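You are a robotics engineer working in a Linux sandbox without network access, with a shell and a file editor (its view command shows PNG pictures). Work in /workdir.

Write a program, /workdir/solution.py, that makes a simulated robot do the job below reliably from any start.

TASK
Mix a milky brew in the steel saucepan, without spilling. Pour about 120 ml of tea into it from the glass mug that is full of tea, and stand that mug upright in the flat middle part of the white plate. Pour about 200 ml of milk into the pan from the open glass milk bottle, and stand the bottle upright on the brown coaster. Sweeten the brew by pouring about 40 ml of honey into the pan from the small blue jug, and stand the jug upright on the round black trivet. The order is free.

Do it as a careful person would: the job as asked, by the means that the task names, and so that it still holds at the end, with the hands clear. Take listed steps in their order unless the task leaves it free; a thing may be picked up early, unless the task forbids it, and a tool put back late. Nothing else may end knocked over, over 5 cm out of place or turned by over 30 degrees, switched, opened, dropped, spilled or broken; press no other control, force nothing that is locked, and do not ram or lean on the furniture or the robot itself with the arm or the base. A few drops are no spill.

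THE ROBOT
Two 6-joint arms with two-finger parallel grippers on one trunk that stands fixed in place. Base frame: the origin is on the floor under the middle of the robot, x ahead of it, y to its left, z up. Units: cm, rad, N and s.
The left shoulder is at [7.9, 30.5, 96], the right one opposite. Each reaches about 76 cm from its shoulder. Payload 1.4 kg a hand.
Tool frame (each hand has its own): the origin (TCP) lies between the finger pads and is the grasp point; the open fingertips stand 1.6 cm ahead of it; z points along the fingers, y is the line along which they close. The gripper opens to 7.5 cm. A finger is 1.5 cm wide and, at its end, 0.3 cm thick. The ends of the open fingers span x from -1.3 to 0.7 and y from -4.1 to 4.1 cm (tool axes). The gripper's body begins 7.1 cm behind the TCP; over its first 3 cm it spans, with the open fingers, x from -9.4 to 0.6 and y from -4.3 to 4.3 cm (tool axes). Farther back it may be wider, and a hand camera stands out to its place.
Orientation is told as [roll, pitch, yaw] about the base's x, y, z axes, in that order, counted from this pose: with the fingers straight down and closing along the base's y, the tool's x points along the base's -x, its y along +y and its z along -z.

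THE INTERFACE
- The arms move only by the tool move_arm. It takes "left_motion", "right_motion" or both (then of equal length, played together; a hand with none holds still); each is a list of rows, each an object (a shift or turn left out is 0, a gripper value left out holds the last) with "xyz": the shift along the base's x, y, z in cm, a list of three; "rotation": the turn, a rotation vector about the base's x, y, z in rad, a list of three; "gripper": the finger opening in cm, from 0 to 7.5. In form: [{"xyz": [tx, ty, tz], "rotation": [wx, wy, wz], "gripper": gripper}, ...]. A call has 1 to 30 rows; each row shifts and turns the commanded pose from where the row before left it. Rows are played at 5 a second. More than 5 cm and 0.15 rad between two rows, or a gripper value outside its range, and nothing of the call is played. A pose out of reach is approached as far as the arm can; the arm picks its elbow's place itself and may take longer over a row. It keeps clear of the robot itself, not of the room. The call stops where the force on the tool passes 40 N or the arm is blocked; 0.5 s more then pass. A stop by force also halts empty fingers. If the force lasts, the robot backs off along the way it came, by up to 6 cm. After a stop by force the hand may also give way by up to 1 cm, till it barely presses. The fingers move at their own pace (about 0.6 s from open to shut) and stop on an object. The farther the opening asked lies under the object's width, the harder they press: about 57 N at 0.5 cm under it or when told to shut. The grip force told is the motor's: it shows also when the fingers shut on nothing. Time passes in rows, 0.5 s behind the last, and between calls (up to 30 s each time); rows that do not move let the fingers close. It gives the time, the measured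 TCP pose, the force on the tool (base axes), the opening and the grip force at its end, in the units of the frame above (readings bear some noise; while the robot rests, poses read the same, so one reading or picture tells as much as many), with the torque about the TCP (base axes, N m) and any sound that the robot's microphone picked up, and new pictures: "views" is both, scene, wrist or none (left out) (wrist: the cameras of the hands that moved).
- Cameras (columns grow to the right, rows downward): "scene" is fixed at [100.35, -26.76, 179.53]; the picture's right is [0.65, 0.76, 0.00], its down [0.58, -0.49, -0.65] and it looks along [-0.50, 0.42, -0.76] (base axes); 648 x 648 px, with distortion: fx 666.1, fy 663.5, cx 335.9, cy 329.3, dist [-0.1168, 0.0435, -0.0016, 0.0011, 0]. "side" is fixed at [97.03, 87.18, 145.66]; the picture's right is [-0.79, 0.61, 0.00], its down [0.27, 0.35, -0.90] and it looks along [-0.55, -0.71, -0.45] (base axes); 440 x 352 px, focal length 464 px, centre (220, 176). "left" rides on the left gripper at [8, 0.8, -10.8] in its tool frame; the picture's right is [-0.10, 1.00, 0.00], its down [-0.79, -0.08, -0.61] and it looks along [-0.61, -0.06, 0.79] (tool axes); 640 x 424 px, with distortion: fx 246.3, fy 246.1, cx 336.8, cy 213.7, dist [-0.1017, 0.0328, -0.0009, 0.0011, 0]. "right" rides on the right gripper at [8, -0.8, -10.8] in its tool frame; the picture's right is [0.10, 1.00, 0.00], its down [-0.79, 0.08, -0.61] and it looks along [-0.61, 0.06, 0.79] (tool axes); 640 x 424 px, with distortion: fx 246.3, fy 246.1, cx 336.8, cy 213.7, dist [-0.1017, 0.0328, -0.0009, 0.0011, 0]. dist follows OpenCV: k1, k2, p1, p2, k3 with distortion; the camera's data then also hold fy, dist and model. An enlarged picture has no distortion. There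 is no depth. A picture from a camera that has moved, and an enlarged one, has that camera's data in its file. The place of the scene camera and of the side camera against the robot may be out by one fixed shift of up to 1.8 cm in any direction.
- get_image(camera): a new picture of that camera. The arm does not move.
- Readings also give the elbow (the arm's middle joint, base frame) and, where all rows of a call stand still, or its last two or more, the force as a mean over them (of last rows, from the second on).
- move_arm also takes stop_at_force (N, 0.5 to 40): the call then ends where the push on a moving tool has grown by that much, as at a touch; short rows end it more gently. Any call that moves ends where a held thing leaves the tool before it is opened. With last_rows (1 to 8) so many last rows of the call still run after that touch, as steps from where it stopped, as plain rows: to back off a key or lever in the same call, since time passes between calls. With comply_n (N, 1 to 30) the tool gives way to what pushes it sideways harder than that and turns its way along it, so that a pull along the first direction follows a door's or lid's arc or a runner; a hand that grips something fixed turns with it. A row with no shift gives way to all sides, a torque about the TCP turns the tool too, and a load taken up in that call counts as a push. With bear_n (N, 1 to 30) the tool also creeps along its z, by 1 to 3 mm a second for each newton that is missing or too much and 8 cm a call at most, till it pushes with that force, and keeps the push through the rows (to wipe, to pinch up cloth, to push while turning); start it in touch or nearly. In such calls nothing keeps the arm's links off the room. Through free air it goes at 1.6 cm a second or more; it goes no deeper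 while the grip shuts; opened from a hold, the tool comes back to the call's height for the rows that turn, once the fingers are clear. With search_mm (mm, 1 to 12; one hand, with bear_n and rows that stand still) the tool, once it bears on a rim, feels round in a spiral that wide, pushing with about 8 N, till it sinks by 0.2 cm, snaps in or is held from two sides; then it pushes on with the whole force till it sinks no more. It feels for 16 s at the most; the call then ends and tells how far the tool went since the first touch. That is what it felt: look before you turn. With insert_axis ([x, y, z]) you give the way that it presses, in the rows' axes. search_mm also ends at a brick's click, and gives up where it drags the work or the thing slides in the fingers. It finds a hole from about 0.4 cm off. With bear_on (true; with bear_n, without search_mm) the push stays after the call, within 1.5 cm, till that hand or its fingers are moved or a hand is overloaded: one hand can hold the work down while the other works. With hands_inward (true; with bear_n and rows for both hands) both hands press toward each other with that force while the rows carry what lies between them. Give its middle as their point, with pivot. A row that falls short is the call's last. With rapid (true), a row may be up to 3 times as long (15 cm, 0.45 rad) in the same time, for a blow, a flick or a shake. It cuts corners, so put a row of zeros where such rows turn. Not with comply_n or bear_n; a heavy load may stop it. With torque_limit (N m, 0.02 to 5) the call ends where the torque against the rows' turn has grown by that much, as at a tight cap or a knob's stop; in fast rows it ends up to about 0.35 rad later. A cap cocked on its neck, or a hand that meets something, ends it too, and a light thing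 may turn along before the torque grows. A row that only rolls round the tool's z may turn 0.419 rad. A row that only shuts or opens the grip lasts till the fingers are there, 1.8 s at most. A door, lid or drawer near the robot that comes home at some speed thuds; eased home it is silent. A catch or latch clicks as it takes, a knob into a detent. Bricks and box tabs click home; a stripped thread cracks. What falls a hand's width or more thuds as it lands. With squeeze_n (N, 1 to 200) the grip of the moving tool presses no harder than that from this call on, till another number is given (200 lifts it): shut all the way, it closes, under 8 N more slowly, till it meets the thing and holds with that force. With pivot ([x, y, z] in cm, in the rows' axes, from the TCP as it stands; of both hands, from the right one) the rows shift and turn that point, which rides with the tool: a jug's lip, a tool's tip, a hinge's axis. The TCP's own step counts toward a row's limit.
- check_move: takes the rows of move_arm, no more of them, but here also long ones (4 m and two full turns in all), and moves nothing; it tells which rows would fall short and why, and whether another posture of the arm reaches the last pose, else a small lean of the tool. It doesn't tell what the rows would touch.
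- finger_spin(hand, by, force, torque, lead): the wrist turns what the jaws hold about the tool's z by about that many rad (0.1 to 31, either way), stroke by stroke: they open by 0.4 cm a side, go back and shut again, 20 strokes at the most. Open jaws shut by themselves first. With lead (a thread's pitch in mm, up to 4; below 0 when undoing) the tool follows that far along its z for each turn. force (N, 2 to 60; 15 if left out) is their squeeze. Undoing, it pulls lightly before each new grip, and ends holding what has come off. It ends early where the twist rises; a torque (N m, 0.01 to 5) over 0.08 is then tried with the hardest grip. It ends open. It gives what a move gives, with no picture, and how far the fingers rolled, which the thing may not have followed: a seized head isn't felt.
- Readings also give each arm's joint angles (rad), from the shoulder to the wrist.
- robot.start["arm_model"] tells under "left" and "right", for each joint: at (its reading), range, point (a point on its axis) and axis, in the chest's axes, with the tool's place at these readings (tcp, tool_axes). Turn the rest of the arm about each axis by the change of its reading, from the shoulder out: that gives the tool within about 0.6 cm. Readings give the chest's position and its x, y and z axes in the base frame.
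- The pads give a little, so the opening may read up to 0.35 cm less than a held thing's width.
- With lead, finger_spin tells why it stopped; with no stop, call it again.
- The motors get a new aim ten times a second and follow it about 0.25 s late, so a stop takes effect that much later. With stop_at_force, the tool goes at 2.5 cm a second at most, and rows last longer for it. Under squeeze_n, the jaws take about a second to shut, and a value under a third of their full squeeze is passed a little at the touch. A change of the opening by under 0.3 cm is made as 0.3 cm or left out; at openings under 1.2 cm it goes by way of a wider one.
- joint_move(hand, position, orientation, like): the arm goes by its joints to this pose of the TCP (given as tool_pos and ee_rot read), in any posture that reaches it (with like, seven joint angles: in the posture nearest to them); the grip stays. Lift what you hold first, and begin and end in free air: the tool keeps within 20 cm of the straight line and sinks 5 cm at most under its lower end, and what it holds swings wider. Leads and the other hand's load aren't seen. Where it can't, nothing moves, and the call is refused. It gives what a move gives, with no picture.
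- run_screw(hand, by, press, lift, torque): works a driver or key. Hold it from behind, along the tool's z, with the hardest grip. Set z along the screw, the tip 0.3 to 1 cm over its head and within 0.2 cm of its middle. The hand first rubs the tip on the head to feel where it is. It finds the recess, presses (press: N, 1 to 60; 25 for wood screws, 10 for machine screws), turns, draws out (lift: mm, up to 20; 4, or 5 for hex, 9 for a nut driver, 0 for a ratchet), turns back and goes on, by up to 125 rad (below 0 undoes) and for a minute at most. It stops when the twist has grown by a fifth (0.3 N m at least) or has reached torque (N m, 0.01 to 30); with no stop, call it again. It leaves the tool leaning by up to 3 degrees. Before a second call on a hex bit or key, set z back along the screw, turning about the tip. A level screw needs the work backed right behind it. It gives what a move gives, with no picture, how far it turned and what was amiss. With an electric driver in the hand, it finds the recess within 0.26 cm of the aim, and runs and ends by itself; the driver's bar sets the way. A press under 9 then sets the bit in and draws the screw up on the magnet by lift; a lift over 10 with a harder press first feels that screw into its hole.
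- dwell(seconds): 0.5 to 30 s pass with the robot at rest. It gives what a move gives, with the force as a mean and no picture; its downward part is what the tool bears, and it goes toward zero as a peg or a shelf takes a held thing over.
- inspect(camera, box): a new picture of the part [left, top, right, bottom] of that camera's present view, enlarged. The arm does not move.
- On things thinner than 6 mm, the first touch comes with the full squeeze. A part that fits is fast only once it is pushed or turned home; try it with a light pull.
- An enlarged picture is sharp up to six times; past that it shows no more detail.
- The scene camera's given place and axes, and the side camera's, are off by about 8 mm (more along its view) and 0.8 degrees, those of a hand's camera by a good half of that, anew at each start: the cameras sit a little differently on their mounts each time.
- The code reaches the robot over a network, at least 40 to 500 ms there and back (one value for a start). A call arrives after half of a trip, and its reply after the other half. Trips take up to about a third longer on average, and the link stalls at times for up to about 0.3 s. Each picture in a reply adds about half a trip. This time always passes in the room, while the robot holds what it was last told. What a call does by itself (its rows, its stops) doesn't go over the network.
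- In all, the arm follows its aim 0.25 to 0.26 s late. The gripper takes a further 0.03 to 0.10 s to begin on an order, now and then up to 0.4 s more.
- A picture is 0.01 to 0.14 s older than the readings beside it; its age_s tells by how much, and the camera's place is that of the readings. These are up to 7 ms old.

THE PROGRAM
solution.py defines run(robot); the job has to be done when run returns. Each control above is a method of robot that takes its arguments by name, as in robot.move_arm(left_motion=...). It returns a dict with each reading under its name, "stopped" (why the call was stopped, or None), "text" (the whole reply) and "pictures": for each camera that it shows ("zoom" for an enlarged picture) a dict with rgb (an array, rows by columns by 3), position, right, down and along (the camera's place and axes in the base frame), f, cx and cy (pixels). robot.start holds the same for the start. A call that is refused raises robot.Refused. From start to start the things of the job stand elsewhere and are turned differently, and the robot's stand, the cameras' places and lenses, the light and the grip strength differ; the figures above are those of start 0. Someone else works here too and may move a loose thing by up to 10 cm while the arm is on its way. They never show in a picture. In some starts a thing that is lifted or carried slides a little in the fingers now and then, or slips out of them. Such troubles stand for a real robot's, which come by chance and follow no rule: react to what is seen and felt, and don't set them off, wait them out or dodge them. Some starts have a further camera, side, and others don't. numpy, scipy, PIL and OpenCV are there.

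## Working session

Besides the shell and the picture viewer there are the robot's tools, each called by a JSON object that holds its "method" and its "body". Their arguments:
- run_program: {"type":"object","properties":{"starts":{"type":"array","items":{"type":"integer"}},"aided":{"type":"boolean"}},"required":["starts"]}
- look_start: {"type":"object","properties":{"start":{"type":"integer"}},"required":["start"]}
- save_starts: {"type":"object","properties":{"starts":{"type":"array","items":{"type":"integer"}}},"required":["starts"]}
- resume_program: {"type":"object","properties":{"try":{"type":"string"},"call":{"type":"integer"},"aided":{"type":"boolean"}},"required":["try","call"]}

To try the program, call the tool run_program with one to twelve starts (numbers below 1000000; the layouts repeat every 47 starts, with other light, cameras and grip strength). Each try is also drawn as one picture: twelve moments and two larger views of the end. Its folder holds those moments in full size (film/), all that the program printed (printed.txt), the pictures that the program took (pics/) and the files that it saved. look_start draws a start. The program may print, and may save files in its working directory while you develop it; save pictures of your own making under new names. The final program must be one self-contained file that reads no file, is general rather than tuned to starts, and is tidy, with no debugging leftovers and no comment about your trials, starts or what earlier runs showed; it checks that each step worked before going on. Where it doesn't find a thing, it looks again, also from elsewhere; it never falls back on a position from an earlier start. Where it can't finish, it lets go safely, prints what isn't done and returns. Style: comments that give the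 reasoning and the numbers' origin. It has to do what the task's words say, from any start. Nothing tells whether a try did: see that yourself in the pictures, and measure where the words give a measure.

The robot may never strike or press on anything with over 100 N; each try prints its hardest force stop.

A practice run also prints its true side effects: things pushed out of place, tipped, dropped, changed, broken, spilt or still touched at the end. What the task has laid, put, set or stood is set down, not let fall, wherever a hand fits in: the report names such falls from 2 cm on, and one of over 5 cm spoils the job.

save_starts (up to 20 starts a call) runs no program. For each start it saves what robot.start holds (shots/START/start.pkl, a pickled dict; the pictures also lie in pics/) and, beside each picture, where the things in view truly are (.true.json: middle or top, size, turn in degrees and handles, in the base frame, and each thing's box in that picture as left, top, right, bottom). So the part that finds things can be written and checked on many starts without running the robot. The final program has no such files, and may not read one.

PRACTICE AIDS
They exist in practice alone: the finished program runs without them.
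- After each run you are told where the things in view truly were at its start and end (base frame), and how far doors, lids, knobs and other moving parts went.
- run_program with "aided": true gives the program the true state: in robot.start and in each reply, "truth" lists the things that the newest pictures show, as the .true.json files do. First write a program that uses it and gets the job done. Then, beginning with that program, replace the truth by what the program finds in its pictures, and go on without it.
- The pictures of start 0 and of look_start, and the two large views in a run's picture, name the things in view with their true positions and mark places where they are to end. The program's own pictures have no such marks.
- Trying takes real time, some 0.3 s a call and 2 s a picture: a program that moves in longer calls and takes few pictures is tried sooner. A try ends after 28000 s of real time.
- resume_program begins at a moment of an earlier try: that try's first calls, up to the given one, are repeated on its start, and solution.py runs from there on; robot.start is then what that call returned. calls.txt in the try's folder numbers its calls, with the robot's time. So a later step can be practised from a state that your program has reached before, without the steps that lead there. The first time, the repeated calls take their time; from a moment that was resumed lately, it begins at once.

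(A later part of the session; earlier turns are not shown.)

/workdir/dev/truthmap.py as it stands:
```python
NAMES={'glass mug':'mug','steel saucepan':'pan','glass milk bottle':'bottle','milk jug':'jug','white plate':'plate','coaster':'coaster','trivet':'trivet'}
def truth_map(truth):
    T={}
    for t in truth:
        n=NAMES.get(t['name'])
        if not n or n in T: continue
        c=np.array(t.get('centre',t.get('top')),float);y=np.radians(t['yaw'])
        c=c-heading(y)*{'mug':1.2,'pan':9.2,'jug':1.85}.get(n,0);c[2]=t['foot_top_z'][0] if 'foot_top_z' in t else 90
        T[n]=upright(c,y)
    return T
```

```bash
cd /workdir; cat src/d_vision.py
```

```text
# ---------------------------------------------------------------- pictures

class View:
    """A picture with its camera. `mend` corrects the camera's given pose."""

    def __init__(self, picture, mend=None):
        axes = np.array([picture["right"], picture["down"], picture["along"]], float).T
        self.camera = Pose(np.array(picture["position"], float), axes)
        if mend is not None:
            self.camera = mend @ self.camera
        self.eye = self.camera.p
        self.rgb = picture["rgb"]
        self.focal = np.array([picture["f"], picture.get("fy", picture["f"])])
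        self.centre = np.array([picture["cx"], picture["cy"]]) - 0.5
        self.dist = picture.get("dist")
        self.size = np.array(self.rgb.shape[1::-1])
        self.screens = np.zeros((0, 4))  # balls (x, y, z, radius) that may hide things
        self.white = np.zeros(3)         # the tone that colours are counted from
        self._tones, self._edges = {}, {}

    def box_round(self, points):
        """The box, of the picture's own proportions and inside it, that holds the points."""
        pixels = self.project(points)
        low, high = np.maximum(pixels.min(0), 0), np.minimum(pixels.max(0), self.size)
        half = self.size * np.clip(((high - low) / self.size).max(), 1 / 6, 1) / 2  # sharp up to six times
        middle = np.clip((low + high) / 2, half, self.size - half)
        return [int(v) for v in np.r_[middle - half, middle + half]]

    def project(self, points):
        d = (points - self.eye) @ self.camera.R
        xy = d[..., :2] / np.maximum(d[..., 2:], 1e-3)
        if self.dist is not None:
            k1, k2, p1, p2 = self.dist[:4]
            x, y = xy[..., 0], xy[..., 1]
            r2 = np.minimum(x * x + y * y, 4)
            gain = 1 + k1 * r2 + k2 * r2 * r2
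            xy = np.stack([x * gain + 2 * p1 * x * y + p2 * (r2 + 2 * x * x),
                           y * gain + p1 * (r2 + 2 * y * y) + 2 * p2 * x * y], -1)
        return xy * self.focal + self.centre

    def scale(self, point):
        """Pixels to the cm at that point."""
        return self.focal[0] / max((point - self.eye) @ self.camera.R[:, 2], 1)

    def frames(self, pixels):
        return ((pixels > 2) & (pixels < self.size - 3)).all(-1)

    def sees(self, points):
        return self.frames(self.project(points)) & (sight_gap(self.eye, points, self.screens) > 0)

    def tone(self, blur):
        """The smoothed picture in log units, where shade and colour cast are mere offsets."""
        blur = round(blur * 4) / 4
        if blur not in self._tones:
            self._tones[blur] = cv2.GaussianBlur(np.log(self.rgb.astype(np.float32) + 15), (0, 0), blur)
        return self._tones[blur]

    def colour(self, points, blur=1.0):
        """Brightness, redness (against blue) and greenness at the points, counted from `white`."""
        tone = sample(self.tone(blur), self.project(points)) - self.white
        return tone @ np.array([[1 / 3, 1, -0.5], [1 / 3, 0, 1], [1 / 3, -1, -0.5]])

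    def edges(self, blur):
        """Per pixel (cos, sin) of twice the edge normal's angle, times the edge's distinctness.
        Summed along an outline, edges that follow it add up and clutter cancels."""
        blur = round(blur * 2) / 2
        if blur not in self._edges:
            fine = max(0.75, blur / 2)
            gy, gx = (fine * slope for slope in np.gradient(self.tone(fine), axis=(0, 1)))
            xx, yy, xy = (gx * gx).sum(-1), (gy * gy).sum(-1), (gx * gy).sum(-1)
            field = np.dstack([xx - yy, 2 * xy]) / (xx + yy + FAINT ** 2)[..., None]
            self._edges[blur] = cv2.GaussianBlur(field, (0, 0), max(0.5, 0.7 * blur))
        return self._edges[blur]

    def normals(self, points, tangents):
        """The pixels of an outline, and its normals there."""
        pixels = self.project(points)
        along = unit(self.project(points + 0.02 * tangents) - pixels)
        return pixels, along[..., ::-1] * [1, -1]

    def edge_profile(self, pixels, normals, offsets, blur):
        """How distinct (0 to 1) an edge is at each offset along each normal."""
        step = offsets[1] - offsets[0]
        across = np.r_[offsets[0] - step, offsets, offsets[-1] + step][:, None] * normals[:, None, None]
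        along = np.array([-2, 0, 2])[:, None, None] * blur * (normals[:, ::-1] * [-1, 1])[:, None, None]
        grid = pixels[:, None, None] + along + across
        tone = sample(self.tone(blur), grid).mean(1)
        slope = np.linalg.norm(tone[:, 2:] - tone[:, :-2], axis=-1) / (2 * step) * blur
        return slope ** 2 / (slope ** 2 + FAINT ** 2) * self.frames(grid[:, 1, 1:-1])


FAINT = 0.045  # slope of the tone (per blur width) that counts as half an edge; grain stays below it


def sample(image, pixels):
    flat = pixels.reshape(-1, 2).astype(np.float32)
    padded = np.resize(flat, (len(flat) // 1024 + 1, 1024, 2))
    values = cv2.remap(image, padded, None, cv2.INTER_LINEAR, borderMode=cv2.BORDER_REPLICATE)
    return values.reshape(-1, image.shape[2])[:len(flat)].reshape(pixels.shape[:-1] + image.shape[2:])


def sight_gap(eye, points, balls):
    """By how much the lines of sight to the points miss the balls (..., n, 4)."""
    rays, to_balls = points - eye, balls[..., :3] - eye
    length = np.linalg.norm(rays, axis=-1, keepdims=True)
    along = (rays / length) @ np.swapaxes(to_balls, -1, -2)
    nearest = np.clip(along, 0, length)
    miss = np.sqrt(np.maximum((to_balls ** 2).sum(-1)[..., None, :] - 2 * along * nearest + nearest ** 2, 0))
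    return (miss - balls[..., None, :, 3]).min(-1, initial=99.0)


def seen_outline(view, shape, pose, **parts):
    """The shape's outline as the view would show it, in the base frame."""
    points, tangents = shape.outline((view.eye - pose.p) @ pose.R, **parts)
    return pose.carry(points), tangents @ pose.R.T


def match(view, points, tangents, shifts, slack):
    """How well the outline follows edges at each shift, allowing it to be `slack` cm off."""
    _, normals = view.normals(points, tangents)
    double = np.c_[normals[:, 0] ** 2 - normals[:, 1] ** 2, 2 * normals[:, 0] * normals[:, 1]]
    pixels = view.project(points + shifts[:, None])
    field = sample(view.edges(np.clip(slack * view.scale(points.mean(0)), 1, 10)), pixels)
    return ((field * double).sum(-1) * view.frames(pixels)).mean(-1)


def fit(view, shape, pose, spread, reach):
    """Draws the shape's outline onto the picture's edges, from at most `reach` cm off.
    `spread` is how far the pose may be wrong (three shifts, three turns).
    Gives the pose and the share of its visible outline that lies on edges."""
    middle = np.array([0, 0, shape.height / 2])
    stiffness, moved = 1 / (np.array(spread, float) + 1e-5) ** 2, np.zeros(6)
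    scale = view.scale(pose.carry(middle)[0])
    for width in np.geomspace(reach * scale / 2, min(reach * scale / 2, max(0.05 * scale, 1.25)), 7):
        points, tangents = seen_outline(view, shape, pose)
        seen = view.sees(points)
        if seen.sum() < max(10, 0.2 * len(seen)):
            return pose, 0.0
        points, centre = points[seen], pose.carry(middle)[0]
        pixels, normals = view.normals(points, tangents[seen])
        slopes = np.stack([((view.project(points + 0.01 * e) - pixels) * normals).sum(1) / 0.01 for e in np.eye(3)], -1)
        slopes = np.hstack([slopes, np.cross(points - centre, slopes)])
        blur = float(np.clip(width / 3, 0.75, 3))
        offsets = np.arange(-3 * width, 3 * width + 1e-6, max(0.6 * blur, width / 8))
        profile, step = view.edge_profile(pixels, normals, offsets, blur), np.zeros(6)
        # Each point is drawn to the mean of the edges near it, the harder the more distinct they are.
        for narrowing in np.linspace(1, 0.58, 8):
            window = np.exp(-0.5 * ((offsets - (slopes @ step)[:, None]) / (width * narrowing)) ** 2)
            mass = (profile * window).sum(1)
            aims = (profile * window) @ offsets / (mass + 1e-9)
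            weights = mass / (mass + 0.15 * window.sum(1) + 1e-9) / (2 * width ** 2)
            step = np.linalg.solve(slopes.T @ (weights[:, None] * slopes) + np.diag(stiffness),
                                   slopes.T @ (weights * aims) - stiffness * moved)
        moved += step
        R = turn(step[3:]) @ pose.R
        pose = Pose(centre + step[:3] - R @ middle, R)
    return pose, float(np.mean([np.interp(at, offsets, row) for at, row in zip(slopes @ step, profile)]))


def peaks(shifts, scores, count, apart):
    """Indices of the best scores, no two of them closer than `apart`."""
    scores, found = scores.copy(), []
    while len(found) < count and np.isfinite(scores.max()):
        found.append(scores.argmax())
        scores[np.linalg.norm(shifts - shifts[found[-1]], axis=1) < apart] = -np.inf
    return found


def likeness(view, shape, points):
    """How well (0 to 1) the colour at each point suits the shape."""
    usual, spread = shape.colour
    off = (((view.colour(points, 1.5) - usual) / spread) ** 2).sum(-1)
    return view.frames(view.project(points)) / (1 + (off / 4) ** 2)


def judge(view, shape, pose):
    """How sure it is that the thing is there: outline (up to 1) and colour (up to 0.4)."""
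    points, tangents = seen_outline(view, shape, pose, details=not shape.glass)
    patch = pose.carry(shape.patch)
    seen, plain = view.sees(points), view.sees(patch)
    if seen.mean() < 0.25:
        return 0.0
    edges = match(view, points[seen], tangents[seen], np.zeros((1, 3)), 0.06)[0]
    return float(edges + 0.4 * (likeness(view, shape, patch[plain]).mean() if plain.any() else 0.5))


def shown(view, shape, pose):
    """The share of the thing's outline that nothing hides."""
    return view.sees(seen_outline(view, shape, pose)[0]).mean()


def label_scores(view, shape, pose, turns):
    """How well the blue of the labels is where it should be with the bottle turned by each of `turns`.
    The front label has blue in every column; the back one is white with a blue border."""
    angles = np.arange(0, 2 * np.pi, 2 * DEG)
    points = pose.carry(heading(angles) * shape.width + np.linspace(2.6, 5.4, 8)[:, None, None] * UP)
    seen = view.sees(points) & ((heading(angles) @ pose.R.T * unit(view.eye - points)).sum(-1) > 0.25)
    blue = np.clip((-0.55 - np.sort(view.colour(points)[..., 1], axis=0)[1]) / 0.15, -1, 1) * seen.mean(0)
    expected = np.interp(np.abs(wrap(angles - turns[:, None])) / DEG, [72, 78, 114, 120, 122, 128], [1, -1, -1, 1, 1, -1])
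    return expected @ blue / 75


def turn_scores(view, shape, pose, turns):
    """How well the handle lies on edges with the thing turned by each of `turns` about its axis."""
    if shape.labels:
        return label_scores(view, shape, pose, turns)
    scores = np.zeros(len(turns))
    core = np.array([(0, 0, z, shape.radius(z)) for z in np.arange(2, shape.height - 1)])
    for i, angle in enumerate(turns):
        turned = pose @ upright(np.zeros(3), angle)
        points, tangents = seen_outline(view, shape, turned, body=False)
        seen = view.sees(points)
        if shape.glass:  # before the glass itself, its streaks would pass for a handle
            seen &= sight_gap(view.eye, view.eye + 2 * (points - view.eye), placed(core, pose)) > 0.1
        if seen.any():
            scores[i] = match(view, points[seen], tangents[seen], np.zeros((1, 3)), 0.15)[0] * seen.sum() / 40
        if not shape.glass:
            scores[i] += 0.4 * likeness(view, shape, turned.carry(np.insert(shape.handle[5:15], 1, 0, axis=1))).mean()
    return scores


def all_round(shape):
    """Turns about the axis that move the thing's outermost point by 0.3 cm each."""
    return np.arange(0, 2 * np.pi, 0.3 / np.hypot(*shape.balls[:, :2].T).max())


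def faced(view, shape, pose):
    """The pose turned about its axis so that its details are where the picture has them."""
    if shape.flat:
        return pose
    turns = all_round(shape)
    return pose @ upright(np.zeros(3), turns[turn_scores(view, shape, pose, turns).argmax()])


def candidates(view, shape, tiles, shifts, slack, count, others=None):
    """The likeliest poses of the thing, best first. Each of the poses `tiles` is tried at all
    `shifts`, which must be small enough to leave the outline much the same.
    Places that one of the things `others` takes up are left out."""
    places, scores, axes = [], [], []
    for tile in tiles:
        patch = tile.carry(shape.patch)
        # Some of the patch may be hidden, so its better half counts.
        colours = np.sort(likeness(view, shape, patch + shifts[:, None]))[:, len(patch) // 2:].mean(-1)
        likely = colours >= 0.4 * colours.max() + 1e-3
        for name, pose in (others or {}).items():
            likely &= np.linalg.norm((tile.p + shifts - pose.p)[:, :2], axis=1) > SHAPES[name].width + shape.width - 3
        if likely.any():
            points, tangents = seen_outline(view, shape, tile, details=False)
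            seen = view.sees(points) | (len(tiles) > 1)
            if seen.any():
                scores.append(match(view, points[seen], tangents[seen], shifts[likely], slack) + 0.3 * colours[likely])
                places.append(tile.p + shifts[likely])
                axes += [tile.R] * likely.sum()
    if not places:
        return []
    places, scores = np.vstack(places), np.concatenate(scores)
    return [Pose(places[i], axes[i]) for i in peaks(places, scores, count, 4 * slack)]


def locate(view, shape, guess, across, tilt=0.07, others=None, roam=0.0, turned=False):
    """Finds the thing near a guess that is up to `across` cm and about `tilt` rad off. It may also
    have been moved `roam` cm over the worktop, or `turned`. Gives its pose and judge's verdict."""
    sight = middle_of(shape, guess) - view.eye
    distance, along = np.linalg.norm(sight), unit(sight)
    side = unit(np.cross(along, view.camera.R[:, 1]))
    across = max(across, 3.0 * (roam > 0))
    step = max(0.15, across / 10)
    shifts = grid(span(across, step), span(across, step), span(min(across, 0.1 * distance), 0.05 * distance))
    shifts = shifts @ np.array([side, np.cross(along, side), along])
    tiles = [guess.shifted(by) for by in grid(span(roam, 5), span(roam, 5), [0]) if np.hypot(*by[:2]) < roam + 3]
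    best = guess, 0.0
    for pose in candidates(view, shape, tiles, shifts, 0.8 * step, 3 + 2 * (roam > 0), others):
        pose = faced(view, shape, pose) if turned else pose
        pose, _ = fit(view, shape, pose, [min(across, 1.0)] * 3 + [tilt, tilt, 0.15], 0.15 + 1.2 * step + 3 * tilt)
        best = max(best, (pose, judge(view, shape, pose)), key=lambda pair: pair[1])
    return best


def follow(view, shape, guess, shifts, spread, details=True):
    """Finds the thing at one of small `shifts` from where it was; the least shift wins a tie."""
    points, tangents = seen_outline(view, shape, guess, details=details)
    seen = view.sees(points)
    if not seen.any():
        return guess, 0.0
    scores = match(view, points[seen], tangents[seen], shifts, 0.08) - 0.04 * np.linalg.norm(shifts, axis=1)
    pose, _ = fit(view, shape, guess.shifted(shifts[scores.argmax()]), spread, 0.2 + 4 * max(spread[3:5]))
    return pose, judge(view, shape, pose)


def middle_of(shape, pose):
    return pose.p + pose.R[..., 2] * shape.height / 2


def at_height(view, point, height):
    """The point slid along the line of sight to that height: a picture tells distance poorly."""
    return view.eye + (point - view.eye) * (height - view.eye[2]) / (point[2] - view.eye[2])


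def stood(view, shape, pose, height):
    """The seen pose made upright and brought to the height that the thing stands at."""
    middle = at_height(view, middle_of(shape, pose), height + shape.height / 2)
    return upright(np.r_[middle[:2], height], azimuth_of(pose.R[:, 0]))


def resect(view, seen, things):
    """Where a hand's camera truly is among the things, from the directions in which it saw them.
    Gives the turn that mends its axes, and the shift from its given place to that among the things."""
    bearings = unit(np.array([middle_of(SHAPES[name], pose) - view.eye for name, pose in seen.items()]))
    places = np.array([middle_of(SHAPES[name], things[name]) - view.eye for name in seen])

    def misfit(x):  # in units of what each may be off: bearings 0.4 deg, the hand 4 deg, the map 3 cm, height 0.5 cm
        off = (bearings @ turn(x[:3]).T - unit(places - x[3:])) / 0.007
        return np.r_[off.ravel(), x[:3] / 0.07, x[3:] / [3.0, 3.0, 0.5]]

    x = least_squares(misfit, np.zeros(6), loss="cauchy", f_scale=1.5, x_scale=[0.02] * 3 + [1] * 3).x
    return turn(x[:3]), x[3:]


def worktop_tone(view):
    """The median tone of the worktop, which is mostly bare."""
    points = grid(np.arange(42, 80, 2.0), np.arange(-40, 50, 2.0), [COUNTER])
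    return np.median(sample(view.tone(1), view.project(points[view.sees(points)])), 0)


class Fingers:
    """The outline of the open fingers as their hand's camera sees it (tool frame)."""
    height = 0.0
    LOWER_EDGE = spline([(0.7, 3.98, 1.22), (0.7, 4.19, -0.08), (0.7, 4.55, -1.78), (0.7, 5.31, -3.58), (0.7, 6.0, -5.28)], 22)
    UPPER_EDGE = spline([(-0.68, 3.75, 1.22), (-1.83, 3.75, -0.08), (-2.79, 3.75, -1.38), (-3.57, 3.75, -2.58)], 14)

    def outline(self, eye):
        edges = [edge * [1, side, 1] for edge in (self.LOWER_EDGE, self.UPPER_EDGE) for side in (-1, 1)]
        return np.vstack(edges), unit(np.vstack([np.gradient(edge, axis=0) for edge in edges]))


def mount_error(view, tool):
    """The correction (tool frame) that makes the hand's camera see the fingers where they are."""
    shifts = grid(*[span(1.5, 0.1)] * 3)
    scores = match(view, *seen_outline(view, Fingers(), tool), shifts, 0.08) - 0.02 * (shifts ** 2).sum(1)
    seen, _ = fit(view, Fingers(), tool.shifted(shifts[scores.argmax()]), [0.4] * 3 + [0.005] * 3, 0.15)
    return seen.inverse() @ tool
```

```bash
cd /workdir; ls; ls tries 2>/dev/null | tail -8; cat dev/ctx.sh; for s in 0 1 4 8 10 53; do echo == $s; d=$(ls -d */027_start$s 027_start$s 2>/dev/null | head -1); grep -E "^Trouble|left the tool|blocked" $d/out.txt | cut -c1-260; done
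```

```text
dev
pics
runs
shots
solution.py
src
start0
viz
#!/bin/bash
# ctx.sh run pattern before after [nth]
f=$(ls -d /workdir/runs/*$1 | tail -1)/out.txt; n=$(grep -n "$2" $f | sed -n "${5:-1}p" | cut -d: -f1)
sed -n "$((n-$3)),$((n+$4))p" $f | sed 's/stopped in row/STOP/; s/; the commanded.*//; s/  */ /g' | cut -c1-${W:-135}
== 0
   #58 t=93.7 left n=18 [ 40.39  22.66 104.8 ] F [-0.7 -0.3 -0.5] w 0.0 32.5 stopped in row 5 (left hand): the held thing left the tool; the commanded pose is now the measured one stopped in row 5 (left hand): the held thing left the tool; the commanded pose i
Trouble: the left arm was stopped: stopped in row 5 (left hand): the held thing left the tool; the commanded pose is now the measured one
   #114 t=192.8 left n=16 [ 47.8   26.21 112.87] F [ 0.6  0.5 -0.8] w 0.0 41.8 stopped in row 14 (left hand): the held thing left the tool; the commanded pose is now the measured one heard: crash stopped in row 14 (left hand): the held thing left the tool; the
Trouble: the left arm was stopped: stopped in row 14 (left hand): the held thing left the tool; the commanded pose is now the measured one
Trouble: the fingers shut to 0.0 cm on the mug
Trouble: the left hand stays 1.6 cm short of its aim
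== 1
   #130 t=200.9 right n=9 [ 56.4    5.85 108.82] F [ 0.7 -0.1 -1.1] w 5.98 53.5 stopped in row 9 (right hand): the arm was blocked; the commanded pose is now the measured one stops so far: 1 stopped in row 9 (right hand): the arm was blocked; the commanded pos
Trouble: the right arm was stopped: stopped in row 9 (right hand): the arm was blocked; the commanded pose is now the measured one
Trouble: not where it was: pan
Trouble: not where it was: coaster
Trouble: the right hand stays 2.0 cm short of its aim
== 4
== 8
   #278 t=473.9 right n=8 [ 42.19  14.79 108.3 ] F [ 0.  -0.3  0.4] w 3.52 54.6 stopped in row 7 (right hand): the held thing left the tool; the commanded pose is now the measured one stopped in row 7 (right hand): the held thing left the tool; the commanded p
Trouble: the right arm was stopped: stopped in row 7 (right hand): the held thing left the tool; the commanded pose is now the measured one
Trouble: not where it was: pan
Trouble: not where it was: pan
Trouble: the right hand stays 4.1 cm short of its aim
== 10
   #239 t=370.5 right n=5 [ 53.81   9.58 105.94] F [-0.4 -0.3 -2.6] w 6.94 55.6 stopped in row 5 (right hand): the arm was blocked; the commanded pose is now the measured one stops so far: 1 stopped in row 5 (right hand): the arm was blocked; the commanded pos
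Trouble: the right arm was stopped: stopped in row 5 (right hand): the arm was blocked; the commanded pose is now the measured one
Trouble: the right hand stays 1.5 cm short of its aim
== 53
Trouble: the right hand stays 1.8 cm short of its aim
Trouble: not where it was: coaster
```

```bash
cd /workdir; W=170 dev/ctx.sh 027_start0 "^Trouble" 22 3 1; echo ------; W=170 dev/ctx.sh 027_start0 "^Trouble" 30 3 2
```

```text
 #39 t=68.0 left n=11 [ 35. 15.83 100.55] F [-2.9 2.8 -3. ] w 7.5 0.2 
 #41 t=70.3 left n=4 [ 35.05 15.35 100.52] F [-2.3 1.6 -0.8] w 7.5 0.2 
aim [-1.03 0.33 0.15] [4.74 1.71] 0.8646323470952733 0.98
 #43 t=72.6 left n=5 [ 35.8 16.8 100.76] F [-2.8 -0.9 -1.5] w 7.5 0.1 
 #44 t=74.2 left n=4 [ 35.81 17.02 100.81] F [ 0.3 -1.5 -0.2] w 7.5 0.0 
home [ 0.04 0.04 -0.07] [0.09 0.07] 0.98
 #46 t=76.9 left n=7 [ 37.38 19.31 100.11] F [-2.4 -0.1 0.1] w 7.5 0.1 
 #47 t=78.5 left n=4 [37.77 19.28 99.92] F [-2. 0.2 -0.1] w 7.5 0.0 
home [ 0.04 -0.09 -0.24] [-0.07 0.01] 0.95
 #49 t=81.0 left n=6 [39.45 21.43 98.8 ] F [-4. -0.1 -0.9] w 7.5 0.1 
home [ 0.01 -0.15 -0.21] [-0.14 0.01] 0.84
 #51 t=83.3 left n=4 [39.58 21.34 98.75] F [-2.3 0.8 0.1] w 7.5 0.0 
 #52 t=85.0 left n=4 [39.56 21.34 98.76] F [-0.5 -0.9 1.8] w 5.99 56.7 
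shut jug 5.99
hold jug [0. 0. 0.03] [ 0.08 -0.07 -0.69] [0.94 0.91] 5.99
 #54 t=87.4 left n=5 [39.6 21.26 98.79] F [ 5.8 -1.8 -1. ] w 5.99 56.7 
 #55 t=90.3 left n=10 [ 39.69 21.36 102.42] F [ 6.4 -2.2 -0.7] w 5.99 57.0 
hold jug [-0.1 -0.03 0.16] [ 0.51 -0.19 -0.94] [0.97 0.95] 5.99
hold jug [-0.1 -0.03 0.16] [ 0.51 -0.19 -0.94] [0.97 0.97] 5.99
pour jug 1.72
travel (-0.0, 2.5, 3.7) 3
 #58 t=93.7 left n=18 [ 40.39 22.66 104.8 ] F [-0.7 -0.3 -0.5] w 0.0 32.5 STOP 5 (left hand): the held thing left the tool
Trouble: the left arm was stopped: STOP 5 (left hand): the held thing left the tool
 #59 t=95.8 left n=4 [ 40.39 22.66 104.8 ] F [0.1 0.8 0. ] w 7.48 0.1 
 #60 t=98.9 left n=11 [ 34.69 18.77 106.44] F [2.7 0.2 0.3] w 7.48 0.0 
travel (-0.5, 3.0, 4.3) 1
------
 #87 t=151.7 left n=18 [ 29.63 26.69 113.3 ] F [-0.5 1.7 -2.5] w 7.48 0.1 
travel (-0.5, 3.0, 2.9) 1
 #88 t=154.7 left n=11 [ 34.73 16.41 100.59] F [-3.2 1.6 -2.4] w 7.48 0.1 
aim [-1.02 0.31 0.21] [4.9 0.97] 4.194270600720683 0.96
 #91 t=157.7 left n=5 [ 35.47 17.59 100.93] F [-3.5 1.1 -3. ] w 7.48 0.1 
 #92 t=159.3 left n=4 [ 35.67 17.74 100.9 ] F [-4.2 0.2 -2.5] w 7.48 0.1 
home [ 0.08 0.1 -0.07] [0.09 0.02] 0.94
 #94 t=162.1 left n=7 [37.46 19.83 99.97] F [-4.3 -0.6 -1.5] w 7.48 0.0 
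 #95 t=163.7 left n=4 [ 37.94 19.71 100.04] F [-2.5 -0.8 -0.7] w 7.48 0.1 
 #96 t=165.2 left n=4 [ 37.9 19.73 100.01] F [ 0.7 -0.7 1.3] w 7.48 0.0 
 #97 t=166.8 left n=4 [37.71 19.79 99.81] F [ 1.3 0.6 -0.5] w 7.48 0.2 
home [-0.01 -0.1 -0.16] [-0.14 0.14] 0.88
 #99 t=169.4 left n=6 [39.23 21.57 99.04] F [-4.5 -0.1 -2. ] w 7.48 0.0 
 #100 t=171.0 left n=4 [39.87 21.73 99.05] F [-5.6 -0.1 -2.6] w 7.48 0.0 
 #101 t=172.7 left n=4 [39.8 21.75 98.89] F [ 1.9 -0.6 0.7] w 7.48 0.1 
 #102 t=174.2 left n=4 [39.73 21.71 98.87] F [2.2 0.6 0.8] w 7.48 0.0 
home [-0.05 -0.18 -0.18] [-0.01 -0.21] 0.76
 #104 t=176.4 left n=4 [39.51 21.67 98.59] F [4.8 0.2 1. ] w 7.48 0.1 
 #105 t=178.0 left n=4 [39.62 21.53 98.72] F [ 1. 1.1 -1.6] w 7.48 0.0 
 #106 t=179.8 left n=4 [39.69 21.54 98.78] F [ 0.6 -0.5 -0.7] w 5.99 56.9 
shut jug 5.99
hold jug [-0.01 -0.01 -0.01] [ 0.06 -0.18 1.41] [0.86 0.81] 5.99
 #108 t=181.9 left n=4 [39.7 21.53 98.81] F [ 0.9 -1.2 -1.1] w 5.99 56.2 
 #109 t=184.7 left n=10 [ 39.73 21.55 102.27] F [ 0.9 -0.2 -4.2] w 5.99 56.4 
hold jug [-0.07 0.03 0.02] [-0.06 -0.43 2.45] [0.89 0.89] 5.99
hold jug [-0.07 0.03 0.02] [-0.06 -0.43 2.45] [0.88 0.89] 5.99
pour jug 1.72
travel (0.1, 2.8, 0.5) 3
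 #112 t=188.5 left n=9 [ 32.95 23.2 106.81] F [ 5.6 -1.8 0.9] w 5.96 54.8 
 #114 t=192.8 left n=16 [ 47.8 26.21 112.87] F [ 0.6 0.5 -0.8] w 0.0 41.8 STOP 14 (left hand): the held thing left the tool
Trouble: the left arm was stopped: STOP 14 (left hand): the held thing left the tool
travel (-0.5, 3.0, 5.0) 1
 #115 t=195.9 left n=11 [ 29.84 26.83 113.69] F [ 0. -0.6 -0.5] w 0.0 42.5 
 #116 t=200.3 left n=18 [ 11.34 49.62 100.19] F [ 0.9 -1.1 1.2] w 0.0 42.2 
```

```bash
cd /workdir; W=170 dev/ctx.sh 027_start8 "^Trouble" 40 3 1; cat dev/show.py dev/th2.py
```

```text
put mug [ 49.1 -41.12 90.8 ] 2.19
travel (0.0, 2.4, 2.9) 3
 #240 t=397.4 right n=8 [ 55.91 -4.2 111.92] F [-7.1 -6. -9.6] w 6.9 48.6 
 #243 t=405.4 right n=28 [ 49.08 -40.9 111.44] F [ 4.1 0.6 -0.3] w 6.72 54.7 
 #245 t=408.8 right n=10 [ 48.67 -40.7 101.04] F [ 0.9 -1.5 -1.9] w 6.72 54.6 
hold mug -0.63 [0.42 0.27] 6.72
load scene [ 1.55 -0.41 0. ] [ 2.52 -0.15] [ 0.37 -0.44] 0.8
 #249 t=412.5 right n=6 [ 47.33 -40.39 100.46] F [ 3.6 -0.7 -1.6] w 6.72 55.1 
 #250 t=414.9 right n=8 [ 47.16 -40.35 97.53] F [ 0. 0.2 -1.8] w 6.72 54.7 
 #251 t=416.5 right n=4 [ 47.42 -40.44 97.37] F [-0.7 -0.1 -1.4] w 6.72 54.8 
 #252 t=419.3 right n=10 [ 47.84 -40.64 96.83] F [-4.1 0.2 1.7] w 6.72 54.8 
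down [ 0.7 -0.23 0.29] [-2.17 0.54] -0.7
 #253 t=421.3 right n=6 [ 47.86 -40.65 96.88] F [ 1.9 -0.3 1. ] w 6.72 54.8 
 #254 t=423.1 right n=4 [ 47.86 -40.6 96.88] F [1.4 0. 0.1] w 7.5 0.0 
 #255 t=426.3 right n=12 [ 39.79 -39.3 99.03] F [ 3.1 -0.4 0.4] w 7.5 0.0 
travel (0.0, 2.1, 5.0) 2
 #256 t=428.3 right n=6 [ 36.63 -38.34 102.26] F [ 1.4 0.9 -2.4] w 7.5 0.1 
 #257 t=431.4 right n=11 [ 28.11 -26.18 113.77] F [-0.9 -1. -3.6] w 7.5 0.1 
 #258 t=435.8 right n=18 [ 9.85 -48.69 100.11] F [1.8 0.2 1.9] w 7.5 0.0 
confirm mug scene [-0.46 0.24 0. ] 2.6442369391463445 0.9
errand bottle 0.7 right 10.8 True [40.07 13.74 90. ]
 #261 t=444.1 right n=18 [ 28.2 -26.08 113.52] F [-0.3 -1.1 -2.3] w 7.5 0.1 
travel (-0.5, 3.0, 5.0) 1
 #262 t=449.4 right n=22 [ 29.62 11.66 103.68] F [-1.3 -4.9 -1.1] w 7.5 0.0 
aim [ 2.45 -0.54 -0.17] [1.17 1.09] -2.42345705383344 0.76
 #265 t=453.5 right n=8 [ 33.87 12.07 103.53] F [-0.3 -0.4 0. ] w 7.5 0.2 
 #266 t=455.1 right n=4 [ 34.03 12.09 103.32] F [-1.6 -4.6 -1.8] w 7.5 0.1 
home [ 0.08 -0.12 -0.04] [-0.15 0.1 ] 0.73
 #268 t=457.8 right n=7 [ 37.45 12.78 101.92] F [-2.8 -4.8 -1.2] w 7.5 0.1 
 #269 t=459.4 right n=4 [ 37.49 12.87 102.02] F [-2.9 -4.6 -2. ] w 7.5 0.1 
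home [-0.08 -0. -0.05] [-0.51 -0.1 ] 0.63
 #271 t=462.2 right n=7 [ 40.8 13.8 100.84] F [-3. -5.5 -1.8] w 7.5 0.0 
home [ 0.18 0.02 -0.26] [0.27 0.47] 0.81
 #273 t=464.3 right n=4 [ 40.9 13.93 100.72] F [-2.6 -4.5 -0.7] w 7.5 0.1 
 #274 t=465.9 right n=4 [ 41.17 14.03 100.44] F [-4.4 -6.6 -2.3] w 7.5 0.0 
 #275 t=467.7 right n=4 [ 41.21 13.97 100.49] F [-2.1 -1.9 0.1] w 6.46 54.9 
shut bottle 6.46
hold bottle -0.06 [0.79 0.36] 6.46
 #277 t=471.4 right n=12 [ 41.29 14.09 100.74] F [ 0.5 0.1 -7.1] w 6.46 55.2 
 #278 t=473.9 right n=8 [ 42.19 14.79 108.3 ] F [ 0. -0.3 0.4] w 3.52 54.6 STOP 7 (right hand): the held thing left the tool
Trouble: the right arm was stopped: STOP 7 (right hand): the held thing left the tool
hold bottle -0.06 [0.13 0.09] 3.52
pour bottle 1.18
travel (-0.5, 3.0, 4.5) 2
from sol import *
import pickle,sys,glob
np.set_printoptions(precision=2,suppress=True,linewidth=200)
def last(s): return sorted(glob.glob(f'/workdir/runs/*_start{s}'))[-1] if str(s).isdigit() else sorted(glob.glob(f'/workdir/runs/{s}*'),key=len)[0]
def logs(s): return pickle.load(open(last(s)+'/log.pkl','rb'))
def view(d):
    c=Pose(*d['cam']);v=View(dict(rgb=cv2.imdecode(d['jpg'],1),position=c.p,right=c.R[:,0],down=c.R[:,1],along=c.R[:,2],f=d['focal'][0],fy=d['focal'][1],cx=d['centre'][0]+.5,cy=d['centre'][1]+.5,dist=d['dist']))
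    v.white=d['white'];v.screens=d['screens'].astype(float);return v
def dots(im,v,P,col,r=1.2):
    for u in v.project(P):
        if np.abs(u).max()<3000: cv2.circle(im,(int(u[0]*16),int(u[1]*16)),int(r*16),col,-1,cv2.LINE_AA,4)
def drawn(v,items=(),marks=None):
    im=v.rgb[:,:,::-1].copy()
    for n,p in items:
        P,_=seen_outline(v,SHAPES[n],p);ok=v.sees(P);dots(im,v,P[ok],(0,255,0));dots(im,v,P[~ok],(0,0,255),.8)
    if marks is not None: dots(im,v,np.array(marks),(255,255,0),1)
    return im[::-1,::-1].copy() if v.camera.R[2,1]>0.05 else im
def sheet(items,cols=4,w=480,out='/workdir/viz/m.png'):
    from mont import montage
    montage([(t,im[:,:,::-1]) for t,im in items],out,cols,w)
def pic(d,over=True): return drawn(view(d),[(d['name'],Pose(*d['pose']))] if over and d['pose'] is not None else [],d.get('marks') if over else None)
if __name__=='__main__':
    items=[]
    for s in sys.argv[1].split(','):
        L,V=logs(s);sel=sys.argv[2] if len(sys.argv)>2 else ''
        if sel=='?': print([(i,d['tag'],d['name']) for i,d in enumerate(V)]);continue
        idx=eval(sel) if sel[:1] in '[r' and sel[:2]!='re' and sel[:2]!='ri' and sel else [i for i,d in enumerate(V) if __import__('re').search(sel,f"{d['tag']} {d['name']}")]
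        items+=[(f"{s}/{i} {V[i]['tag']}",pic(V[i],len(sys.argv)<6)) for i in idx if i<len(V)]
    if items: sheet(items[:40],*[int(a) for a in sys.argv[3:5]])
from show import *
exec(open('truthmap.py').read())
# true middle of a held thing in the tool frame, by call
def tool_of(r,h): return Pose(np.array(r[h+'_tool_pos']),Rotation.from_euler('xyz',r[h+'_ee_rot']).as_matrix()@np.diag([-1.,1,-1]))
L,V=logs(sys.argv[1]);n=sys.argv[2];h=sys.argv[3];a,b=map(int,sys.argv[4:6])
for i in range(b):
    k,kw,r=L[i];t=[t for t in r.get('truth') or [] if NAMES.get(t['name'])==n]
    if h+'_tool_pos' in r: T=tool_of(r,h);w=r[h+'_grip_width']
    if t and i>=a-1:
        t=t[0];print(i+1,k[:4],'w',w,'mid',t['centre'],'tool',(np.array(t['centre'])-T.p)@T.R,'tilt',t['tilt'],'yaw',t['yaw'],'pitch',round(np.degrees(np.arcsin(-T.R[2,2]))))
```

```bash
cd /workdir/dev; export OMP_NUM_THREADS=1 OPENBLAS_NUM_THREADS=1; python3 th2.py 027_start0 jug left 52 116 | cut -c1-150; cat sl.py; python3 sl.py 027_start0 027_start4 027_start8 027_start10 027_start53 027_start1 | cut -c1-400
```

```text
52 move w 5.99 mid [40.3, 22.8, 95.0] tool [-0.93  0.36  3.98] tilt 0 yaw 63.0 pitch 80
53 get_ w 5.99 mid [40.3, 22.8, 95.0] tool [-0.93  0.36  3.98] tilt 0 yaw 63.0 pitch 80
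54 move w 5.99 mid [40.4, 22.8, 95.0] tool [-1.    0.38  4.03] tilt 0 yaw 63.0 pitch 80
55 move w 5.99 mid [40.9, 23.4, 99.1] tool [-0.96  0.33  3.95] tilt 11 yaw 64.0 pitch 69
56 get_ w 5.99 mid [40.9, 23.4, 99.1] tool [-0.96  0.33  3.95] tilt 11 yaw 64.0 pitch 69
57 get_ w 5.99 mid [40.9, 23.4, 99.1] tool [-0.96  0.33  3.95] tilt 11 yaw 64.0 pitch 69
58 move w 0.0 mid [40.7, 23.1, 95.0] tool [4.57 0.47 8.67] tilt 0 yaw 58.0 pitch 59
59 move w 7.48 mid [40.7, 23.1, 95.0] tool [4.58 0.47 8.67] tilt 0 yaw 58.0 pitch 59
60 move w 7.48 mid [40.7, 23.1, 95.0] tool [-0.65  0.25 13.61] tilt 0 yaw 58.0 pitch 60
61 move w 7.48 mid [40.7, 23.1, 95.0] tool [ 0.18 -2.31 21.51] tilt 0 yaw 58.0 pitch 59
62 move w 7.48 mid [40.7, 23.1, 95.0] tool [ 16.05 -35.77   6.36] tilt 0 yaw 58.0 pitch 84
63 get_ w 7.48 mid [40.7, 23.1, 95.0] tool [ 16.05 -35.77   6.36] tilt 0 yaw 58.0 pitch 84
64 insp w 7.48 mid [40.7, 23.1, 95.0] tool [ 16.05 -35.77   6.36] tilt 0 yaw 58.0 pitch 84
65 insp w 7.48 mid [40.7, 23.1, 95.0] tool [ 16.05 -35.77   6.36] tilt 0 yaw 58.0 pitch 84
66 move w 7.48 mid [40.7, 23.1, 95.0] tool [-0.22 -2.35 21.55] tilt 0 yaw 58.0 pitch 59
67 move w 7.48 mid [40.7, 23.1, 95.0] tool [-0.21 -2.34 21.56] tilt 0 yaw 58.0 pitch 59
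68 get_ w 7.48 mid [40.7, 23.1, 95.0] tool [-0.21 -2.34 21.56] tilt 0 yaw 58.0 pitch 59
69 get_ w 7.48 mid [40.7, 23.1, 95.0] tool [-0.21 -2.34 21.56] tilt 0 yaw 58.0 pitch 59
70 insp w 7.48 mid [40.7, 23.1, 95.0] tool [-0.21 -2.34 21.56] tilt 0 yaw 58.0 pitch 59
71 insp w 7.48 mid [40.7, 23.1, 95.0] tool [-0.21 -2.34 21.56] tilt 0 yaw 58.0 pitch 59
72 insp w 7.48 mid [40.7, 23.1, 95.0] tool [-0.21 -2.34 21.56] tilt 0 yaw 58.0 pitch 59
73 insp w 7.48 mid [40.7, 23.1, 95.0] tool [-0.21 -2.34 21.56] tilt 0 yaw 58.0 pitch 59
74 insp w 7.48 mid [40.7, 23.1, 95.0] tool [-0.21 -2.34 21.56] tilt 0 yaw 58.0 pitch 59
75 insp w 7.48 mid [40.7, 23.1, 95.0] tool [-0.21 -2.34 21.56] tilt 0 yaw 58.0 pitch 59
76 insp w 7.48 mid [40.7, 23.1, 95.0] tool [-0.21 -2.34 21.56] tilt 0 yaw 58.0 pitch 59
77 insp w 7.48 mid [40.7, 23.1, 95.0] tool [-0.21 -2.34 21.56] tilt 0 yaw 58.0 pitch 59
78 insp w 7.48 mid [40.7, 23.1, 95.0] tool [-0.21 -2.34 21.56] tilt 0 yaw 58.0 pitch 59
79 insp w 7.48 mid [40.7, 23.1, 95.0] tool [-0.21 -2.34 21.56] tilt 0 yaw 58.0 pitch 59
80 insp w 7.48 mid [40.7, 23.1, 95.0] tool [-0.21 -2.34 21.56] tilt 0 yaw 58.0 pitch 59
81 insp w 7.48 mid [40.7, 23.1, 95.0] tool [-0.21 -2.34 21.56] tilt 0 yaw 58.0 pitch 59
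82 move w 7.48 mid [40.7, 23.1, 95.0] tool [ 1.7  -1.22 21.83] tilt 0 yaw 58.0 pitch 54
83 move w 7.48 mid [40.7, 23.1, 95.0] tool [ 16.73 -35.37   6.42] tilt 0 yaw 58.0 pitch 88
84 move w 7.48 mid [40.7, 23.1, 95.0] tool [ 16.72 -35.36   6.42] tilt 0 yaw 58.0 pitch 88
85 move w 7.48 mid [40.7, 23.1, 95.0] tool [ 16.71 -35.37   6.41] tilt 0 yaw 58.0 pitch 88
86 get_ w 7.48 mid [40.7, 23.1, 95.0] tool [ 16.71 -35.37   6.41] tilt 0 yaw 58.0 pitch 88
87 move w 7.48 mid [40.7, 23.1, 95.0] tool [ 1.19 -1.32 21.61] tilt 0 yaw 58.0 pitch 55
88 move w 7.48 mid [40.7, 23.1, 95.0] tool [-8.02  0.88  6.82] tilt 0 yaw 58.0 pitch 81
89 get_ w 7.48 mid [40.7, 23.1, 95.0] tool [-8.02  0.88  6.82] tilt 0 yaw 58.0 pitch 81
90 insp w 7.48 mid [40.7, 23.1, 95.0] tool [-8.02  0.88  6.82] tilt 0 yaw 58.0 pitch 81
91 move w 7.48 mid [40.7, 23.1, 95.0] tool [-7.11  0.25  6.5 ] tilt 0 yaw 58.0 pitch 86
92 move w 7.48 mid [40.7, 23.1, 95.0] tool [-6.89  0.24  6.42] tilt 0 yaw 58.0 pitch 86
93 insp w 7.48 mid [40.7, 23.1, 95.0] tool [-6.89  0.24  6.42] tilt 0 yaw 58.0 pitch 86
94 move w 7.48 mid [40.7, 23.1, 95.0] tool [-4.26 -0.06  5.26] tilt 0 yaw 58.0 pitch 86
95 move w 7.48 mid [40.7, 23.1, 95.0] tool [-4.    0.46  5.32] tilt 0 yaw 58.0 pitch 86
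96 move w 7.48 mid [40.7, 23.1, 95.0] tool [-4.    0.44  5.3 ] tilt 0 yaw 58.0 pitch 86
97 move w 7.48 mid [40.7, 23.1, 95.0] tool [-4.14  0.22  5.09] tilt 0 yaw 58.0 pitch 86
98 insp w 7.48 mid [40.7, 23.1, 95.0] tool [-4.14  0.22  5.09] tilt 0 yaw 58.0 pitch 86
99 move w 7.48 mid [40.7, 23.1, 95.0] tool [-1.86 -0.01  4.17] tilt 0 yaw 58.0 pitch 86
100 move w 7.48 mid [40.7, 23.1, 95.0] tool [-1.26  0.34  4.15] tilt 0 yaw 58.0 pitch 86
101 move w 7.48 mid [40.7, 23.1, 95.0] tool [-1.32  0.27  4.  ] tilt 0 yaw 58.0 pitch 86
102 move w 7.48 mid [40.7, 23.1, 95.0] tool [-1.4   0.25  3.98] tilt 0 yaw 58.0 pitch 86
103 insp w 7.48 mid [40.7, 23.1, 95.0] tool [-1.4   0.25  3.98] tilt 0 yaw 58.0 pitch 86
104 move w 7.48 mid [40.7, 23.1, 95.0] tool [-1.62  0.1   3.7 ] tilt 0 yaw 58.0 pitch 86
105 move w 7.48 mid [40.7, 23.1, 95.0] tool [-1.6   0.31  3.85] tilt 0 yaw 58.0 pitch 86
106 move w 5.99 mid [40.7, 23.1, 95.0] tool [-1.54  0.35  3.91] tilt 0 yaw 57.0 pitch 86
107 get_ w 5.99 mid [40.7, 23.1, 95.0] tool [-1.54  0.35  3.91] tilt 0 yaw 57.0 pitch 86
108 move w 5.99 mid [40.7, 23.1, 95.0] tool [-1.54  0.37  3.93] tilt 0 yaw 57.0 pitch 86
109 move w 5.99 mid [41.2, 23.5, 99.0] tool [-1.45  0.27  3.8 ] tilt 11 yaw 57.0 pitch 74
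110 get_ w 5.99 mid [41.2, 23.5, 99.0] tool [-1.45  0.27  3.8 ] tilt 11 yaw 57.0 pitch 74
111 get_ w 5.99 mid [41.2, 23.5, 99.1] tool [-1.48  0.27  3.71] tilt 11 yaw 57.0 pitch 74
112 move w 5.96 mid [34.4, 25.0, 103.5] tool [-1.23  0.29  3.83] tilt 13 yaw 57.0 pitch 73
113 get_ w 5.96 mid [34.4, 25.0, 103.5] tool [-1.23  0.29  3.83] tilt 13 yaw 57.0 pitch 73
114 move w 0.0 mid [819.7, -2174.4, -6002.4] tool [ 3917.27 -2964.88  4324.29] tilt 97 yaw 125.0 pitch 38
115 move w 0.0 mid [819.7, -2174.4, -6002.4] tool [ 2262.72 -2222.62  5728.51] tilt 97 yaw 125.0 pitch 58
116 move w 0.0 mid [819.7, -2174.4, -6002.4] tool [ 1319.72 -1480.22  6237.68] tilt 97 yaw 125.0 pitch 85
from show import *
# opening by time in each hold
for s in sys.argv[1].split(','):
    L,V=logs(s);names={d['call']:d['name'] for d in V if d['tag']=='hold'};cur=None;out=[]
    for i,(k,kw,r) in enumerate(L):
        if k=='move_arm':
            h='left' if 'left_motion' in kw else 'right';w=r[h+'_grip_width'];g=kw[h+'_motion'][0].get('gripper')
            if g==0: cur=[names.get(i+2,'?')[0],r['time_s'],w,f'{w}',h]
            elif cur and h==cur[4]:
                if g or w<4: out.append(f"{cur[0]}[{cur[3]}{' LOST' if w<4 else ''} /{r['time_s']-cur[1]:.0f}s]");cur=None
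                elif abs(w-cur[2])>0.035: cur[3]+=f" {w}@{r['time_s']-cur[1]:.0f}";cur[2]=w
    print(s[1:3]+'/'+s[9:],' '.join(out[:9]))
27/0 j[5.99 LOST /9s] j[5.99 LOST /13s] ?[0.0 /2s] m[6.94 /94s]
```

```bash
cd /workdir/dev; export OMP_NUM_THREADS=1 OPENBLAS_NUM_THREADS=1; ls ../runs | tr '\n' ' '; echo; python3 sl.py $(ls ../runs | grep -E "^0(1[5-9]|2)" | tr '\n' ',' | sed 's/,$//') 2>&1 | cut -c1-330
```

```text
004_start0 004_start4 005_start0 005_start35 006_start35 007_start19 008_start25 008_start4 008_start5 008_start7 009_start0 009_start19 009_start29 009_start37 009_start4 009_start5 010_start0 010_start19 010_start29 010_start4 010_start5 011_start0 012_start0 012_start7 013_start7 014_start7 015_start7 016_start7 017_start7 018_start7 019_start0 019_start11 020_start0 020_start11 021_start13 021_start26 021_start34 022_start13 022_start19 022_start26 022_start3 022_start34 022_start6 022_start9 023_start1 023_start2 024_start2 024_start6 025_start0 025_start1 025_start10 025_start4 025_start6 025_start8 026_start0 026_start1 026_start10 026_start4 026_start53 026_start8 027_start0 027_start1 027_start10 027_start4 027_start53 027_start8 
15/7 
16/7 
17/7 ?[0.0 LOST /3s]
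18/7 ?[0.0 LOST /3s]
19/0 
19/11 
20/0 j[6.16 LOST /9s]
20/11 j[6.08 6.02@34 /59s] j[1.2 LOST /3s]
21/13 j[6.27 6.21@19 6.08@63 /75s]
21/26 j[6.22 /68s]
21/34 j[6.07 /72s]
22/13 j[6.02 /71s]
22/19 b[6.73 6.35@17 5.98@42 /62s]
22/26 j[6.03 5.95@12 /66s]
22/3 m[7.1 /92s]
22/34 j[5.97 /68s]
22/6 m[7.07 6.79@32 /74s]
22/9 b[7.04 6.97@4 6.67@6 6.62@99 /104s]
23/1 j[6.07 /102s]
23/2 j[6.01 /89s] ?[7.31 /103s] ?[6.03 5.95@25 /104s]
24/2 ?[6.71 /19s] ?[5.95 /80s] ?[6.08 /32s] ?[7.18 7.12@106 /152s] ?[6.94 /184s]
24/6 
25/0 j[5.96 /103s] j[6.08 /48s] m[7.11 6.92@61 /125s]
25/1 j[5.98 /26s]
25/10 j[6.1 /22s] j[6.0 /93s] j[6.08 /32s] m[6.86 6.82@90 /93s] b[6.94 /87s] b[7.01 6.94@34 /35s] b[6.69 6.62@4 6.58@34 /36s]
25/4 m[7.02 6.87@12 6.83@24 6.73@36 /73s] j[6.1 /32s] j[6.02 /80s] j[6.1 6.05@13 /38s] b[6.41 6.31@32 /136s]
25/6 j[6.11 /24s] j[6.0 /68s] j[6.13 /36s] m[7.1 /103s] b[6.26 5.81@58 /120s]
25/8 j[5.97 /70s] j[6.1 /39s] m[7.12 6.95@15 6.87@48 6.73@75 6.56@89 /92s] b[6.41 6.27@15 6.19@30 5.95@64 5.9@74 /120s]
26/0 j[6.02 /60s] ?[0.0 /2s] ?[0.0 /2s] ?[0.0 /2s] ?[0.45 /2s] ?[0.53 /2s] ?[5.1 /2s] j[5.68 /49s] ?[0.0 /2s]
26/1 j[5.98 /28s] j[5.98 /95s] j[6.08 /45s] m[7.04 7.0@151 /152s] m[6.8 /33s] b[6.48 /156s] b[6.53 /152s] b[6.34 /151s]
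26/10 j[6.1 /28s] j[5.98 /34s] ?[6.26 /2s] j[6.05 /34s] ?[6.21 /2s] j[6.0 /34s] ?[6.18 /2s] j[5.98 /34s] j[6.1 /34s]
26/4 j[6.05 /17s] j[6.15 /36s] j[6.09 6.05@50 /270s] ?[0.0 LOST /2s] ?[0.0 LOST /2s] ?[0.0 LOST /2s] ?[0.0 LOST /2s] ?[0.0 LOST /2s] ?[0.0 LOST /2s]
26/53 j[6.1 /24s] j[5.99 /45s] ?[0.0 /2s] ?[0.0 LOST /4s] ?[0.0 LOST /4s] ?[0.0 LOST /4s] ?[0.0 LOST /4s] ?[0.0 LOST /4s] ?[0.0 LOST /4s]
26/8 j[5.97 LOST /5s] ?[6.77 /2s] j[6.66 6.61@15 6.53@22 6.38@27 6.26@40 /70s] ?[6.9 /2s] j[6.73 /40s] ?[6.89 /2s] j[6.77 /42s] ?[6.95 /2s] j[6.77 /41s]
27/0 j[5.99 LOST /9s] j[5.99 LOST /13s] ?[0.0 /2s] m[6.94 /94s]
27/1 j[6.08 /24s]
27/10 j[6.1 /28s] j[5.98 /68s] j[6.1 /32s] m[6.99 6.94@24 /130s] b[6.48 6.4@25 /104s]
27/4 j[6.04 5.92@7 /18s] j[5.98 /68s] j[6.14 /36s] m[7.07 7.0@49 6.89@77 /98s] b[6.54 6.34@6 6.21@36 5.9@62 /76s]
27/53 j[6.1 /26s] j[5.99 /75s] j[6.1 /47s] m[7.08 /80s] b[6.61 /81s]
27/8 j[5.97 /82s] j[6.1 /37s] m[7.34 7.0@81 6.9@94 6.72@102 /120s] b[6.46 LOST /6s]
```

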